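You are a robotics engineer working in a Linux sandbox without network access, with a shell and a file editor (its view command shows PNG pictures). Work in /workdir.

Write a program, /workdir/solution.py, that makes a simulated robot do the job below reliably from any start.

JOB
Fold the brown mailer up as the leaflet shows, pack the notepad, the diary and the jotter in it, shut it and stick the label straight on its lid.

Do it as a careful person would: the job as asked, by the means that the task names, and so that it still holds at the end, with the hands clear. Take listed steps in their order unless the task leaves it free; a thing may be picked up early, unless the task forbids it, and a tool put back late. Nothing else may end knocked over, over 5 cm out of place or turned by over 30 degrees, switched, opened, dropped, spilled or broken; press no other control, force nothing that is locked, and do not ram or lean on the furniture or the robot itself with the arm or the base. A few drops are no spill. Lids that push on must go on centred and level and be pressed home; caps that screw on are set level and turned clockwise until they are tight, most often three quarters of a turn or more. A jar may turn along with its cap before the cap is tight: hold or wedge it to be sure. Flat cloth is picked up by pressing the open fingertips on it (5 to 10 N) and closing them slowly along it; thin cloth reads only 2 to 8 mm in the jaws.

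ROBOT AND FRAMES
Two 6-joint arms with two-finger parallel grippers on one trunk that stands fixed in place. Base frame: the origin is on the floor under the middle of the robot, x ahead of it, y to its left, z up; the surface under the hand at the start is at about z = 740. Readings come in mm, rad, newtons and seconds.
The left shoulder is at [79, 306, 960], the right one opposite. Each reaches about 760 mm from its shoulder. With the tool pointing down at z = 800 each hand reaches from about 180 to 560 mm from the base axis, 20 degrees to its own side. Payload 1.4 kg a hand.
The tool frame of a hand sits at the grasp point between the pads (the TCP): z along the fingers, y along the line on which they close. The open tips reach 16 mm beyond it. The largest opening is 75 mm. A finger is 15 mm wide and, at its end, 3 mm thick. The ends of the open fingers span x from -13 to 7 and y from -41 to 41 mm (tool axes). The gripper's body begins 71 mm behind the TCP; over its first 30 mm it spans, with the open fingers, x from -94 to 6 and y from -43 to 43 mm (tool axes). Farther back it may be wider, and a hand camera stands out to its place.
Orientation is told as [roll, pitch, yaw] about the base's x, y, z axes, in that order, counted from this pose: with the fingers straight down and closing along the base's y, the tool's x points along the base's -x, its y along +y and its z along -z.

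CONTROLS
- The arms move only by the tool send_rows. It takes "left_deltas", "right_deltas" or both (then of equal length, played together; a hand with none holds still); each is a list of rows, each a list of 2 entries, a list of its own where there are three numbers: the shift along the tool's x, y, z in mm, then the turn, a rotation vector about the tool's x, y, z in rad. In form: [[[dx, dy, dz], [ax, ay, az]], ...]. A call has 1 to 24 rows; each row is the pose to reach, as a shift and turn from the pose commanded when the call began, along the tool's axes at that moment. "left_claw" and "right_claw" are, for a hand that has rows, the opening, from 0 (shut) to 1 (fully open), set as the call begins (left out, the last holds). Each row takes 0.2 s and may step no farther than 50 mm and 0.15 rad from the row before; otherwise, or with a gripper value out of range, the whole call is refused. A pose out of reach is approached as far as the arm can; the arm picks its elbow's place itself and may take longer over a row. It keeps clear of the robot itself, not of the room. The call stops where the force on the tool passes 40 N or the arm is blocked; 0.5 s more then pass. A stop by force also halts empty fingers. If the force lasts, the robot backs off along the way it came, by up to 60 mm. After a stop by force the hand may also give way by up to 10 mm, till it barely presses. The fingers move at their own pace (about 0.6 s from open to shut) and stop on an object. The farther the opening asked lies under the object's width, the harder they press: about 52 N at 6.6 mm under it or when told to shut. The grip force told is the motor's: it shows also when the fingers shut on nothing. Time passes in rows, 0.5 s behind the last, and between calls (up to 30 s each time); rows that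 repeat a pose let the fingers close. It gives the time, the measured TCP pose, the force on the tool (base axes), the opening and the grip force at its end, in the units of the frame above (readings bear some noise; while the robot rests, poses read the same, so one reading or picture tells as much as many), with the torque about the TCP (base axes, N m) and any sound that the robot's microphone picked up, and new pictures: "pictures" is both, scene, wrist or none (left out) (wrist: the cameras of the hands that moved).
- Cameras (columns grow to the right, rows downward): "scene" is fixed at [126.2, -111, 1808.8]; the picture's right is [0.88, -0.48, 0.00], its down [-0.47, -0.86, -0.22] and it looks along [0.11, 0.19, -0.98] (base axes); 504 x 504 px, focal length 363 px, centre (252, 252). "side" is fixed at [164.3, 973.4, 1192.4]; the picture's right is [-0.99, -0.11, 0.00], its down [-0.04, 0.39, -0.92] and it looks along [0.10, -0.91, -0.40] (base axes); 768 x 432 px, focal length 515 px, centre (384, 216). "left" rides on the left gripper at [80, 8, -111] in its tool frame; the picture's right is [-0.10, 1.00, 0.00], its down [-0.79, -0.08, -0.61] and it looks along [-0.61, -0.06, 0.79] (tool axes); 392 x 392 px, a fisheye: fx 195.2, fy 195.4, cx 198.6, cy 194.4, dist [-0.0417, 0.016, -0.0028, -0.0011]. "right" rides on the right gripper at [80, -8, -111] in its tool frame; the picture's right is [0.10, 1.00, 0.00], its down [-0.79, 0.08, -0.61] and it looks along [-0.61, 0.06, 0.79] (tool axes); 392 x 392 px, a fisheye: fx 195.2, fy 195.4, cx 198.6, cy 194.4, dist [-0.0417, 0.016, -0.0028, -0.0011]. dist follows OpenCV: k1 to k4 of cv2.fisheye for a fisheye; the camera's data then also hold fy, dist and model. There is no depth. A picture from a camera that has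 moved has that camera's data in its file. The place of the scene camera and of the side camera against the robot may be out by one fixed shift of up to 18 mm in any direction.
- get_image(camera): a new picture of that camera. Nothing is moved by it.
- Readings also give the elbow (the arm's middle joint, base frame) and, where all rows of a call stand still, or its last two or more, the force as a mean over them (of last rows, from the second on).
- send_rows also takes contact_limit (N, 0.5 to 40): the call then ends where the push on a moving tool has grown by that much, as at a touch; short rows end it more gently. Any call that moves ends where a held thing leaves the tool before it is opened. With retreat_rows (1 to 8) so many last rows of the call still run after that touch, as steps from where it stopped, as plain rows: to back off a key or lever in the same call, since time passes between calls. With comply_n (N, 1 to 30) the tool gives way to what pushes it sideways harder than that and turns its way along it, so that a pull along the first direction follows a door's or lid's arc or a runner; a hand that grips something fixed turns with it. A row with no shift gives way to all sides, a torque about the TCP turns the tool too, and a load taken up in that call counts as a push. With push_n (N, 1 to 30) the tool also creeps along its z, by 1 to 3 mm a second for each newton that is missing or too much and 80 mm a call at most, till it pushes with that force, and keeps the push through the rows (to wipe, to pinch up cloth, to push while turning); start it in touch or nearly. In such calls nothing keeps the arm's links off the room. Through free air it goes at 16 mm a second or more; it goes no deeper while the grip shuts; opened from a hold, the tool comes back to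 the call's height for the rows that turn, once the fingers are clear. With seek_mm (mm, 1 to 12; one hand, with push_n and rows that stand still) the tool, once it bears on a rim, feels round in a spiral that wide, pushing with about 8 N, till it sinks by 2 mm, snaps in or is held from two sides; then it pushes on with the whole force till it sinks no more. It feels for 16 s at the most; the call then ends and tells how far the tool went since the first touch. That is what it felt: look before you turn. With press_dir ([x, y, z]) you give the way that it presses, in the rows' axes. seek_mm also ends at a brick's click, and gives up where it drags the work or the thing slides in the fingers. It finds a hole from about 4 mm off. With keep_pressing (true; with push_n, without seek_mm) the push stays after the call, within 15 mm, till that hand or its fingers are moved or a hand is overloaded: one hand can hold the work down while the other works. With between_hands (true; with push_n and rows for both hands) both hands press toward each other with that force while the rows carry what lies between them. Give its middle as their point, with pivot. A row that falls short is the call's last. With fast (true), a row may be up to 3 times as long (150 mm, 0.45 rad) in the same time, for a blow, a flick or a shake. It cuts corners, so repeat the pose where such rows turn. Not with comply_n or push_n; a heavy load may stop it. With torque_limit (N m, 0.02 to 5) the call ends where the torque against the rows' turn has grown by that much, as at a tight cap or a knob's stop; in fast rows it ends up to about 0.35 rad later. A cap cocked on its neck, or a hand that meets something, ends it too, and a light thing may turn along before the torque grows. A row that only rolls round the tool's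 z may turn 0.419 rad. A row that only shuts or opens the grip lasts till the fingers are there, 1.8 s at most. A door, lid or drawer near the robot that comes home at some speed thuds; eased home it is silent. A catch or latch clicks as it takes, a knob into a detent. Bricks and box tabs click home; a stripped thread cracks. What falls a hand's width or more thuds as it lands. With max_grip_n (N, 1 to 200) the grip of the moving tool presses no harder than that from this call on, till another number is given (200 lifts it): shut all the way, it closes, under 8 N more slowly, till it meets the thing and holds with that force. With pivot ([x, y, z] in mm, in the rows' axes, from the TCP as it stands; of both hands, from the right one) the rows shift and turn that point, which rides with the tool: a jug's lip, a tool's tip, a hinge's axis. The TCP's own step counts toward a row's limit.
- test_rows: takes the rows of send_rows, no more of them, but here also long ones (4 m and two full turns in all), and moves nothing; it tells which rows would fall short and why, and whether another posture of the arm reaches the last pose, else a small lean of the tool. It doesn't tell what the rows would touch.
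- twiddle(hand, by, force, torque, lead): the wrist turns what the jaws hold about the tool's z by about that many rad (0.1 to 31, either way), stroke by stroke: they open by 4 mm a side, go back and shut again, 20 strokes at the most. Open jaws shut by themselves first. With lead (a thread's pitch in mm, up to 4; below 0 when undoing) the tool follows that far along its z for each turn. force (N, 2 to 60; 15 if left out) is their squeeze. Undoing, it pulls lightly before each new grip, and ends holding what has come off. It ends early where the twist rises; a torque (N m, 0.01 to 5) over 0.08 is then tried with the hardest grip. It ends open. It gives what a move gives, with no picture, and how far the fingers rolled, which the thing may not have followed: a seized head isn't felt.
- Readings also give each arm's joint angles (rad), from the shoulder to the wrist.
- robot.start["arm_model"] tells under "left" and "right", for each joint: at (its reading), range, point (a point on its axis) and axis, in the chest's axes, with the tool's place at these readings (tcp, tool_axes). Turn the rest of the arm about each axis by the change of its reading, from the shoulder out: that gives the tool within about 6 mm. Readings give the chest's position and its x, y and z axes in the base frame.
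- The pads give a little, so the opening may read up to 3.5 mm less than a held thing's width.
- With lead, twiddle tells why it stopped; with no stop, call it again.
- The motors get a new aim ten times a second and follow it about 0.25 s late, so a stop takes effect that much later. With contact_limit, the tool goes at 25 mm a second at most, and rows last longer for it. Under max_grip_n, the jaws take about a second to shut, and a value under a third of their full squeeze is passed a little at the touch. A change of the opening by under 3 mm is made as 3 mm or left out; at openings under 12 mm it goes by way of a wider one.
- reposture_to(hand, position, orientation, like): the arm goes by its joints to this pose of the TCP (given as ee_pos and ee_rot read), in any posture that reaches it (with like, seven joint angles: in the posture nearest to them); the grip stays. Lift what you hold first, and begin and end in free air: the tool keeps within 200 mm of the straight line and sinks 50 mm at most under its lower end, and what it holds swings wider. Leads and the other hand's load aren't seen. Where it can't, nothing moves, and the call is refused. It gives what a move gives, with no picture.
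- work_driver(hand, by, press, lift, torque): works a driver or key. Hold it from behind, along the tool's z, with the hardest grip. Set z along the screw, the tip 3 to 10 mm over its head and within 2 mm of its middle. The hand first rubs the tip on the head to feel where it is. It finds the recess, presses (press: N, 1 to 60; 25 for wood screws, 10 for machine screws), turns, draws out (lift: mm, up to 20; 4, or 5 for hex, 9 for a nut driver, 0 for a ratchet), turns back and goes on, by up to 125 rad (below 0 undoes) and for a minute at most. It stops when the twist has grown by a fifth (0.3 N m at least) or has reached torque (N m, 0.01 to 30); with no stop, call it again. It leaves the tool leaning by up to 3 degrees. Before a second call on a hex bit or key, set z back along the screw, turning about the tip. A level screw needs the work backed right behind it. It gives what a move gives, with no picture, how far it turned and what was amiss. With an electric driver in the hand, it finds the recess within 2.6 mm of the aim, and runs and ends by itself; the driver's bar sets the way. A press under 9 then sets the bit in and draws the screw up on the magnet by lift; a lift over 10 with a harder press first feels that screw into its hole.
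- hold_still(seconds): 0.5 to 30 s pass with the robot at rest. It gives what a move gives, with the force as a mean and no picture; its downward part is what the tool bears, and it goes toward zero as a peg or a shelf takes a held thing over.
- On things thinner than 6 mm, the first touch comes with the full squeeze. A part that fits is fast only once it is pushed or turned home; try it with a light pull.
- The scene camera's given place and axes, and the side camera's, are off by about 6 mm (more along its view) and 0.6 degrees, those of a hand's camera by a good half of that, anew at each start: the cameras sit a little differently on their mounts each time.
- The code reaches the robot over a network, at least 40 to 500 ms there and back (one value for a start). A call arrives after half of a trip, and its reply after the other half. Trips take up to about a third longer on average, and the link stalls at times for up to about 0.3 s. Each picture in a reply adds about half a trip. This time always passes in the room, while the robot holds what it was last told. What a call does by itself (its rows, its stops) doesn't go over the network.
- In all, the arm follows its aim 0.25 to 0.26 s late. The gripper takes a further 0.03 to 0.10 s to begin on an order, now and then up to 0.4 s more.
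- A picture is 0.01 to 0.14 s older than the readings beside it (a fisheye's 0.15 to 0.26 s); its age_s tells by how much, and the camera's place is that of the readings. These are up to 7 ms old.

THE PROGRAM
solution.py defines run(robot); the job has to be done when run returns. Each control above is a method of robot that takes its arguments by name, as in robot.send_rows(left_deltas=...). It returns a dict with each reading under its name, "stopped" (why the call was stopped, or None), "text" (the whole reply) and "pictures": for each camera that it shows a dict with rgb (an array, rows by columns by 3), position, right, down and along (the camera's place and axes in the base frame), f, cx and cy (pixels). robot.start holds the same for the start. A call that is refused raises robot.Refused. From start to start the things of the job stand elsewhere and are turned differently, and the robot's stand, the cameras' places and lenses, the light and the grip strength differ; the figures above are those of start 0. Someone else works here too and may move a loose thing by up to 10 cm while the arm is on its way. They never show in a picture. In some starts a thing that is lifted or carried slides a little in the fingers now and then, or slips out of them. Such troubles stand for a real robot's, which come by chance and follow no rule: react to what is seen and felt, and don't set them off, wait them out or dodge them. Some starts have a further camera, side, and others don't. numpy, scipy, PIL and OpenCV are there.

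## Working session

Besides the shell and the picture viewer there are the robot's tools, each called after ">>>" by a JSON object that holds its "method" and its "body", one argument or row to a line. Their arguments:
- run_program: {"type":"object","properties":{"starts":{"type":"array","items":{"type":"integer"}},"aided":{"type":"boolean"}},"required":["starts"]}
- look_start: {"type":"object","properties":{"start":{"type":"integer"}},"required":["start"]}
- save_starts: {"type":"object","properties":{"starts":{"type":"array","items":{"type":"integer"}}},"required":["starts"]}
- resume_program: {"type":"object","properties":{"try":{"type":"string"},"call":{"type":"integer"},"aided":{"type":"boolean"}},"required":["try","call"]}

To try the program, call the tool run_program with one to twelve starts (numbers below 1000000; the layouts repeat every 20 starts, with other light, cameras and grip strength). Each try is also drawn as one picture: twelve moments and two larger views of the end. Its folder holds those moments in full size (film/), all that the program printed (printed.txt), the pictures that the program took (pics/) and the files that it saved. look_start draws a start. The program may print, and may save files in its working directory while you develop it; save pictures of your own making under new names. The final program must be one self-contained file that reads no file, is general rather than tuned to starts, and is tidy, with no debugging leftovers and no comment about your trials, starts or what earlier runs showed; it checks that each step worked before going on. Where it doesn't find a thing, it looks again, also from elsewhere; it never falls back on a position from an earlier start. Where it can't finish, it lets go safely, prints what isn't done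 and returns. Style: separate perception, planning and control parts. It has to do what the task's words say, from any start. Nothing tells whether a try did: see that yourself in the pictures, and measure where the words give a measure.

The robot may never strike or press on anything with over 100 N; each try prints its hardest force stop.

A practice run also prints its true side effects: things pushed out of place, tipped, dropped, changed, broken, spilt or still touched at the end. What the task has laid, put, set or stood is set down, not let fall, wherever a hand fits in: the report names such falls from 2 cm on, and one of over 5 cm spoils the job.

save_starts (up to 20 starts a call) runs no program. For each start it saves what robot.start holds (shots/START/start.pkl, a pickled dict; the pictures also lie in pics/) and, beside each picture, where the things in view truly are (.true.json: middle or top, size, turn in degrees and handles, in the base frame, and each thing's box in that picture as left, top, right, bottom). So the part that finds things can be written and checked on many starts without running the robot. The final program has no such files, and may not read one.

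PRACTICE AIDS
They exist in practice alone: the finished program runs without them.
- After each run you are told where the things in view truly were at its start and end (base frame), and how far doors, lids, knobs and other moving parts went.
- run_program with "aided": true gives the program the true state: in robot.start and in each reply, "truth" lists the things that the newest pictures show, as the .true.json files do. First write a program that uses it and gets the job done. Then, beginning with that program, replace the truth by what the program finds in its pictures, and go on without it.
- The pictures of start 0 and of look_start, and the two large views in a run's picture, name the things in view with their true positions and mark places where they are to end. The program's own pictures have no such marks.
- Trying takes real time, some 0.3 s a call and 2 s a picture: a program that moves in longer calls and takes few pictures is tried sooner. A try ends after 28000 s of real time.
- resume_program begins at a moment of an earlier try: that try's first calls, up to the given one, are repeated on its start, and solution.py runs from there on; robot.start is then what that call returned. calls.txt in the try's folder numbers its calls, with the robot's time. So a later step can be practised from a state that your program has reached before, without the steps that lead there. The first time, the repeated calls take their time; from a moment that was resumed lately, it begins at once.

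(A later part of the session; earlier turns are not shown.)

```bash
cd /workdir; ls; wc -l src/*.py; cat build.py; cat lg
```

```text
__pycache__
build.py
cal11.pkl
cal15.pkl
cal4.pkl
clr.py
col.py
dev.py
geo0.py
harness.py
harness_old.py
ik.py
lg
lib.py
mont.py
o1
o2
pics
runs
shots
solution.py
src
src_old
start0
surveys.pkl
t1.py
t10.py
t11.py
t12.py
t13.py
t14.py
t15.py
t16.py
t17.py
t18.py
t19.py
t2.py
t20.py
t21.py
t22.py
t23.py
t24.py
t25.py
t26.py
t27.py
t28.py
t29.py
t3.py
t30.py
t31.py
t32.py
t33.py
t34.py
t35.py
t36.py
t37.py
t38.py
t39.py
t4.py
t40.py
t41.py
t42.py
t5.py
t6.py
t7.py
t8.py
t9.py
tl.py
v
  189 src/a_geometry.py
  122 src/b_arm.py
  194 src/c_vision.py
  239 src/d_scene.py
  155 src/e_control.py
  499 src/g_job.py
 1398 total
import glob,sys
s=''.join(open(f).read() for f in sorted(glob.glob('/workdir/src/*.py')))
open('/workdir/lib.py','w').write(s)
if 'final' in sys.argv: open('/workdir/solution.py','w').write(s)
#!/bin/bash
cat /workdir/runs/$1*/log.txt | sed -E 's/ (L|R)(be|fe|i|o|t)=[-0-9]*//g'
```

```bash
cd /workdir; cat src/a_geometry.py src/b_arm.py
```

```text
"""Fold a roll-end mailer, pack three books into it, shut it and label it.

Lengths are in mm and angles in degrees unless a name says otherwise.  The
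mailer's frame has its origin under the middle of the floor panel, u toward
the lid, v to the left and z up.
"""
import re

import cv2
import numpy as np
from scipy import ndimage
from scipy.optimize import least_squares, minimize
from scipy.spatial.transform import Rotation

# =============================================================================
# Geometry
# =============================================================================

TABLE_Z = 740.0
HANDS = ("left", "right")
SIDE = {"left": 1, "right": -1}
OTHER = {"left": "right", "right": "left"}
TOOL_DOWN = np.diag([-1.0, 1.0, -1.0])


def vec(*a):
    return np.array(a, float)


def unit(v):
    return np.asarray(v, float) / np.linalg.norm(v)


def rot(w):
    """Rotation matrix of a rotation vector (rad)."""
    x, y, z = w
    angle = (x * x + y * y + z * z) ** 0.5
    if angle < 1e-12:
        return np.eye(3)
    k = np.array([[0, -z, y], [z, 0, -x], [-y, x, 0]]) / angle
    return np.eye(3) + np.sin(angle) * k + (1 - np.cos(angle)) * (k @ k)


def rotvec(matrix):
    return Rotation.from_matrix(matrix).as_rotvec()


def rx(deg):
    return rot((np.radians(deg), 0, 0))


def ry(deg):
    return rot((0, np.radians(deg), 0))


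def rz(deg):
    return rot((0, 0, np.radians(deg)))


def wrap(deg, period=360.0):
    return (deg + period / 2) % period - period / 2


class Pose:
    """A rigid motion: a rotation R, then a shift p."""

    def __init__(self, p=(0, 0, 0), R=None):
        self.p = np.array(p, float)
        self.R = np.eye(3) if R is None else R

    def __matmul__(self, other):
        return Pose(self.p + self.R @ other.p, self.R @ other.R)

    def __call__(self, points):
        return np.asarray(points, float) @ self.R.T + self.p

    def inv(self):
        return Pose(-self.R.T @ self.p, self.R.T)

    def shifted(self, d):
        return Pose(self.p + d, self.R)

    def toward(self, other, share):
        turn = rotvec(self.R.T @ other.R)
        return Pose(self.p + share * (other.p - self.p), self.R @ rot(share * turn))

    def gap(self, other):
        """Distance (mm) and angle (rad) to another pose."""
        return np.linalg.norm(other.p - self.p), np.linalg.norm(rotvec(self.R.T @ other.R))

    @property
    def yaw(self):
        return np.degrees(np.arctan2(self.R[1, 0], self.R[0, 0]))


def on_table(x, y, yaw):
    return Pose((x, y, TABLE_Z), rz(yaw))


def about(point, R):
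    """A turn about an axis through a point."""
    return Pose(point - R @ point, R)


# ---- The die-cut blank ------------------------------------------------------

CARD = 3.0


def arc(u, v, radius, start, end, n=6):
    return [(u + radius * np.cos(a), v + radius * np.sin(a)) for a in np.radians(np.linspace(start, end, n))]


def both_sides(half):
    return half + [(u, -v) for u, v in reversed(half)]


def die_cut():
    """name -> (parent, a point of its crease, the crease's axis, outline), parents first."""
    panels = {
        "floor": (None, None, None, both_sides([(-59, 108.2), (59, 108.2)])),
        "front": ("floor", (-59, 0), (0, 1),
                  both_sides([(-106.5, 0.01), (-107.8, 5), (-111.5, 8.7), (-116.5, 10), (-116.5, 105), (-59, 105)])),
        "back": ("floor", (59, 0), (0, -1), both_sides([(59, 105), (117, 105)])),
        "lid": ("back", (117, 0), (0, -1), both_sides([(117, 97.5), (231, 97.5)])),
        "tuck": ("lid", (231, 0), (0, -1), both_sides([(231, 92.5)] + arc(263.5, 72.5, 20, 90, 0))),
    }
    ear = [(61.5, 105), (61.5, 155), (65, 159.5), (100, 159.5), (114, 135), (115, 105)]
    flaps = {
        "front ear": ("front", 105, [(-u, v) for u, v in ear]),
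        "back ear": ("back", 105, ear),
        "outer": ("floor", 108.2, [(-59, 108.2), (-59, 166.3), (59, 166.3), (59, 108.2)]),
        "top": ("outer", 166.3, [(-56, 166.3), (-56, 173.2), (56, 173.2), (56, 166.3)]),
        "inner": ("top", 173.2, [(-56, 173.2), (-53, 228.5), (53, 228.5), (56, 173.2)]),
        "wing": ("lid", 97.5, [(119.5, 97.5), (125, 113), (135, 126), (150, 137), (169, 146), (207.5, 146),
                               (225, 97.5)]),
    }
    for hand, s in SIDE.items():
        for name, (parent, v, outline) in flaps.items():
            parent = f"{hand} {parent}" if parent in flaps else parent
            panels[f"{hand} {name}"] = (parent, (0, s * v), (s, 0), [(a, s * b) for a, b in outline])
    return panels


PANELS = die_cut()
CREASES = [name for name in PANELS if name != "floor"]


def panel_poses(folds, floor=Pose()):
    """Where each panel's flat coordinates go at these crease angles."""
    poses = {}
    for name, (parent, point, axis, _) in PANELS.items():
        if parent is None:
            poses[name] = floor
            continue
        poses[name] = poses[parent]
        if folds.get(name):
            R, pivot = rot(np.radians(folds[name]) * vec(*axis, 0)), vec(*point, CARD / 2)
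            poses[name] = poses[parent] @ Pose(pivot - R @ pivot, R)
    return poses


def rectangle(size):
    return np.asarray(size[:2]) / 2 * np.array([(1, 1), (-1, 1), (-1, -1), (1, -1)])


def laid(pose, points):
    """Points of a pose's xy plane in the base frame."""
    return np.asarray(points, float) @ pose.R[:, :2].T + pose.p


def outline_samples(outline, spacing):
    """Points along a polygon, with the outward normal at each."""
    corners = np.array(outline, float)
    following = np.roll(corners, -1, 0)
    sense = np.sign(np.sum(corners[:, 0] * following[:, 1] - corners[:, 1] * following[:, 0]))
    points, normals = [], []
    for a, b in zip(corners, following):
        length = np.linalg.norm(b - a)
        count = int(round(length / spacing))
        for i in range(count):
            points.append(a + (b - a) * (i + 0.5) / count)
            normals.append(sense * vec(b[1] - a[1], a[0] - b[0]) / length)
    return np.array(points), np.array(normals)


def tipped(box, tilt):
    """The mailer's pose when its floor is raised by tilt about the back crease."""
    return box @ about(vec(59, 0, 0), ry(tilt))


# =============================================================================
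# The arm's model
# =============================================================================

JOINTS = [0, 1, 3, 4, 5, 6]                                  # the third listed joint is a dummy
STIFFNESS = vec(80, 80, 80, 12, 12, 12)                      # N m / rad
FRICTION = np.radians([0.26, 0.75, 0.55, 0.42, 0.44, 0.40])  # how far a moving joint trails its aim
TIP = vec(2, 0, 16)                                          # the shut fingertips in the tool's frame
FULL_OPENING = 75.0


def camera_mount(hand):
    s = SIDE[hand]
    axes = np.column_stack([(-0.097 * s, 0.9953, 0), (-0.7875, -0.0767 * s, -0.6115), (-0.6086, -0.0595 * s, 0.7913)])
    return Pose((80.3, 7.9 * s, -111.3), Rotation.from_matrix(axes).as_matrix())


def nudge(x):
    """A small rigid motion from three shifts and three turns."""
    return Pose(x[:3], rot(np.radians(x[3:6])))


class ArmModel:
    """Kinematics of one arm, as its motors tell it and, after calibration, as it truly is.

    errors: joint offsets (6), camera mount (6), arm base (6), sag under gravity (5).
    """

    ERROR_MEAN = np.r_[np.zeros(16), -0.8, 0, 0.05, 0.04, 0.25, 0.5, 0.4]
    ERROR_SIGMA = np.r_[[1.5] * 6, [3.0] * 3, [0.4] * 3, [4.0] * 3, 1.0, 1.5, 0.5, 0.03, 0.05, 0.15, 0.4, 0.3]

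    def __init__(self, start, hand):
        model = start["arm_model"][hand]
        chest = Pose(start["chest position"], np.array(start["chest axes"], float).T)
        self.at = np.array(model["at"])[JOINTS]
        self.low, self.high = np.array(model["range"])[JOINTS].T
        self.points = chest(np.array(model["point"])[JOINTS])
        self.axes = np.array([unit(a) for a in np.array(model["axis"])[JOINTS]]) @ chest.R.T
        self.home = chest @ Pose(model["tcp"], Rotation.from_matrix(np.array(model["tool_axes"]).T).as_matrix())
        self.mount = camera_mount(hand)
        self.errors = self.ERROR_MEAN.copy()

    def chain(self, q):
        """The tool's pose, and a point on and the direction of each joint's axis."""
        R, shift = np.eye(3), np.zeros(3)
        points, axes = np.empty((6, 3)), np.empty((6, 3))
        for i in range(6):
            points[i], axes[i] = R @ self.points[i] + shift, R @ self.axes[i]
            R = R @ rot(self.axes[i] * (q[i] - self.at[i]))
            shift = points[i] - R @ self.points[i]
        return Pose(shift, R) @ self.home, points, axes

    def told(self, q):
        return self.chain(q)[0]

    def gravity_torque(self, q):
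        tool, points, axes = self.chain(q)
        centres = np.array([points[0], (points[1] + points[2]) / 2, (points[2] + points[3]) / 2,
                            points[4], points[5], tool((-40, 0, -85))])
        weights = np.triu(np.ones((6, 6))) * vec(0, 1.3, 1.0, 0.45, 0.4, 0.7) * 9.81e-3
        lever = weights @ centres - weights.sum(1)[:, None] * points
        return lever[:, 0] * axes[:, 1] - lever[:, 1] * axes[:, 0]

    def true(self, q, errors=None, torque=None):
        e = self.errors if errors is None else errors
        torque = self.gravity_torque(q) if torque is None else torque
        sag = np.r_[0, e[18:22] * torque[1:5], e[22] * np.tanh(torque[5] / 0.05)]
        base = Pose(self.points[0]) @ nudge(e[12:18]) @ Pose(-self.points[0])
        return base @ self.told(q + np.radians(e[:6] + sag))

    def camera(self, q, errors=None, torque=None):
        e = self.errors if errors is None else errors
        return self.true(q, e, torque) @ self.mount @ nudge(e[6:12])

    def solve(self, target, seed, forward=None, margin=0.0):
        """Joint angles that bring the tool to a pose, and what is left over (mm)."""
        q = np.array(seed, float)
        for _ in range(40):
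            tool, points, axes = self.chain(q)
            now = forward(q) if forward else tool
            miss = np.r_[target.p - now.p, 200 * rotvec(target.R @ now.R.T)]
            if np.linalg.norm(miss) < 0.05:
                break
            J = np.hstack([np.cross(axes, tool.p - points), 200 * axes]).T
            step = J.T @ np.linalg.solve(J @ J.T + 25 * np.eye(6), miss)
            q = np.clip(q + step * min(1.0, 0.4 / np.abs(step).max()), self.low + margin, self.high - margin)
        return q, np.linalg.norm(miss)

    def give(self, q, aim):
        """How far the soft joints must be aimed beyond q to exert the aim's force and torque."""
        tool, points, axes = self.chain(q)
        return (np.cross(axes, tool(aim.point) - points) @ aim.force + axes @ aim.torque) * 1e-3 / STIFFNESS


def hand_axes(yaw=0.0, forward=0.0, left=0.0):
    """The tool turned by yaw about the vertical, its fingers then swung forward and to the left."""
    swing = np.radians(vec(left, -forward, 0))
    return rot(swing) @ rz(yaw) @ TOOL_DOWN


class Aim:
    """Where a point of the tool shall be, how the tool is turned, and what force it shall exert there."""

    torque = np.zeros(3)

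    def __init__(self, place, R, force=(0, 0, 0), point=TIP, torque=(0, 0, 0)):
        self.place, self.R = np.array(place, float), R
        self.force, self.point, self.torque = (np.array(a, float) for a in (force, point, torque))

    @property
    def pose(self):
        return Pose(self.place - self.R @ self.point, self.R)

    def toward(self, other, share):
        here = Pose(self.pose(other.point), self.R).toward(Pose(other.place, other.R), share)
        return Aim(here.p, here.R, self.force + share * (other.force - self.force), other.point,
                   self.torque + share * (other.torque - self.torque))

    def shifted(self, d, force=None):
        return Aim(self.place + d, self.R, self.force if force is None else force, self.point)
```

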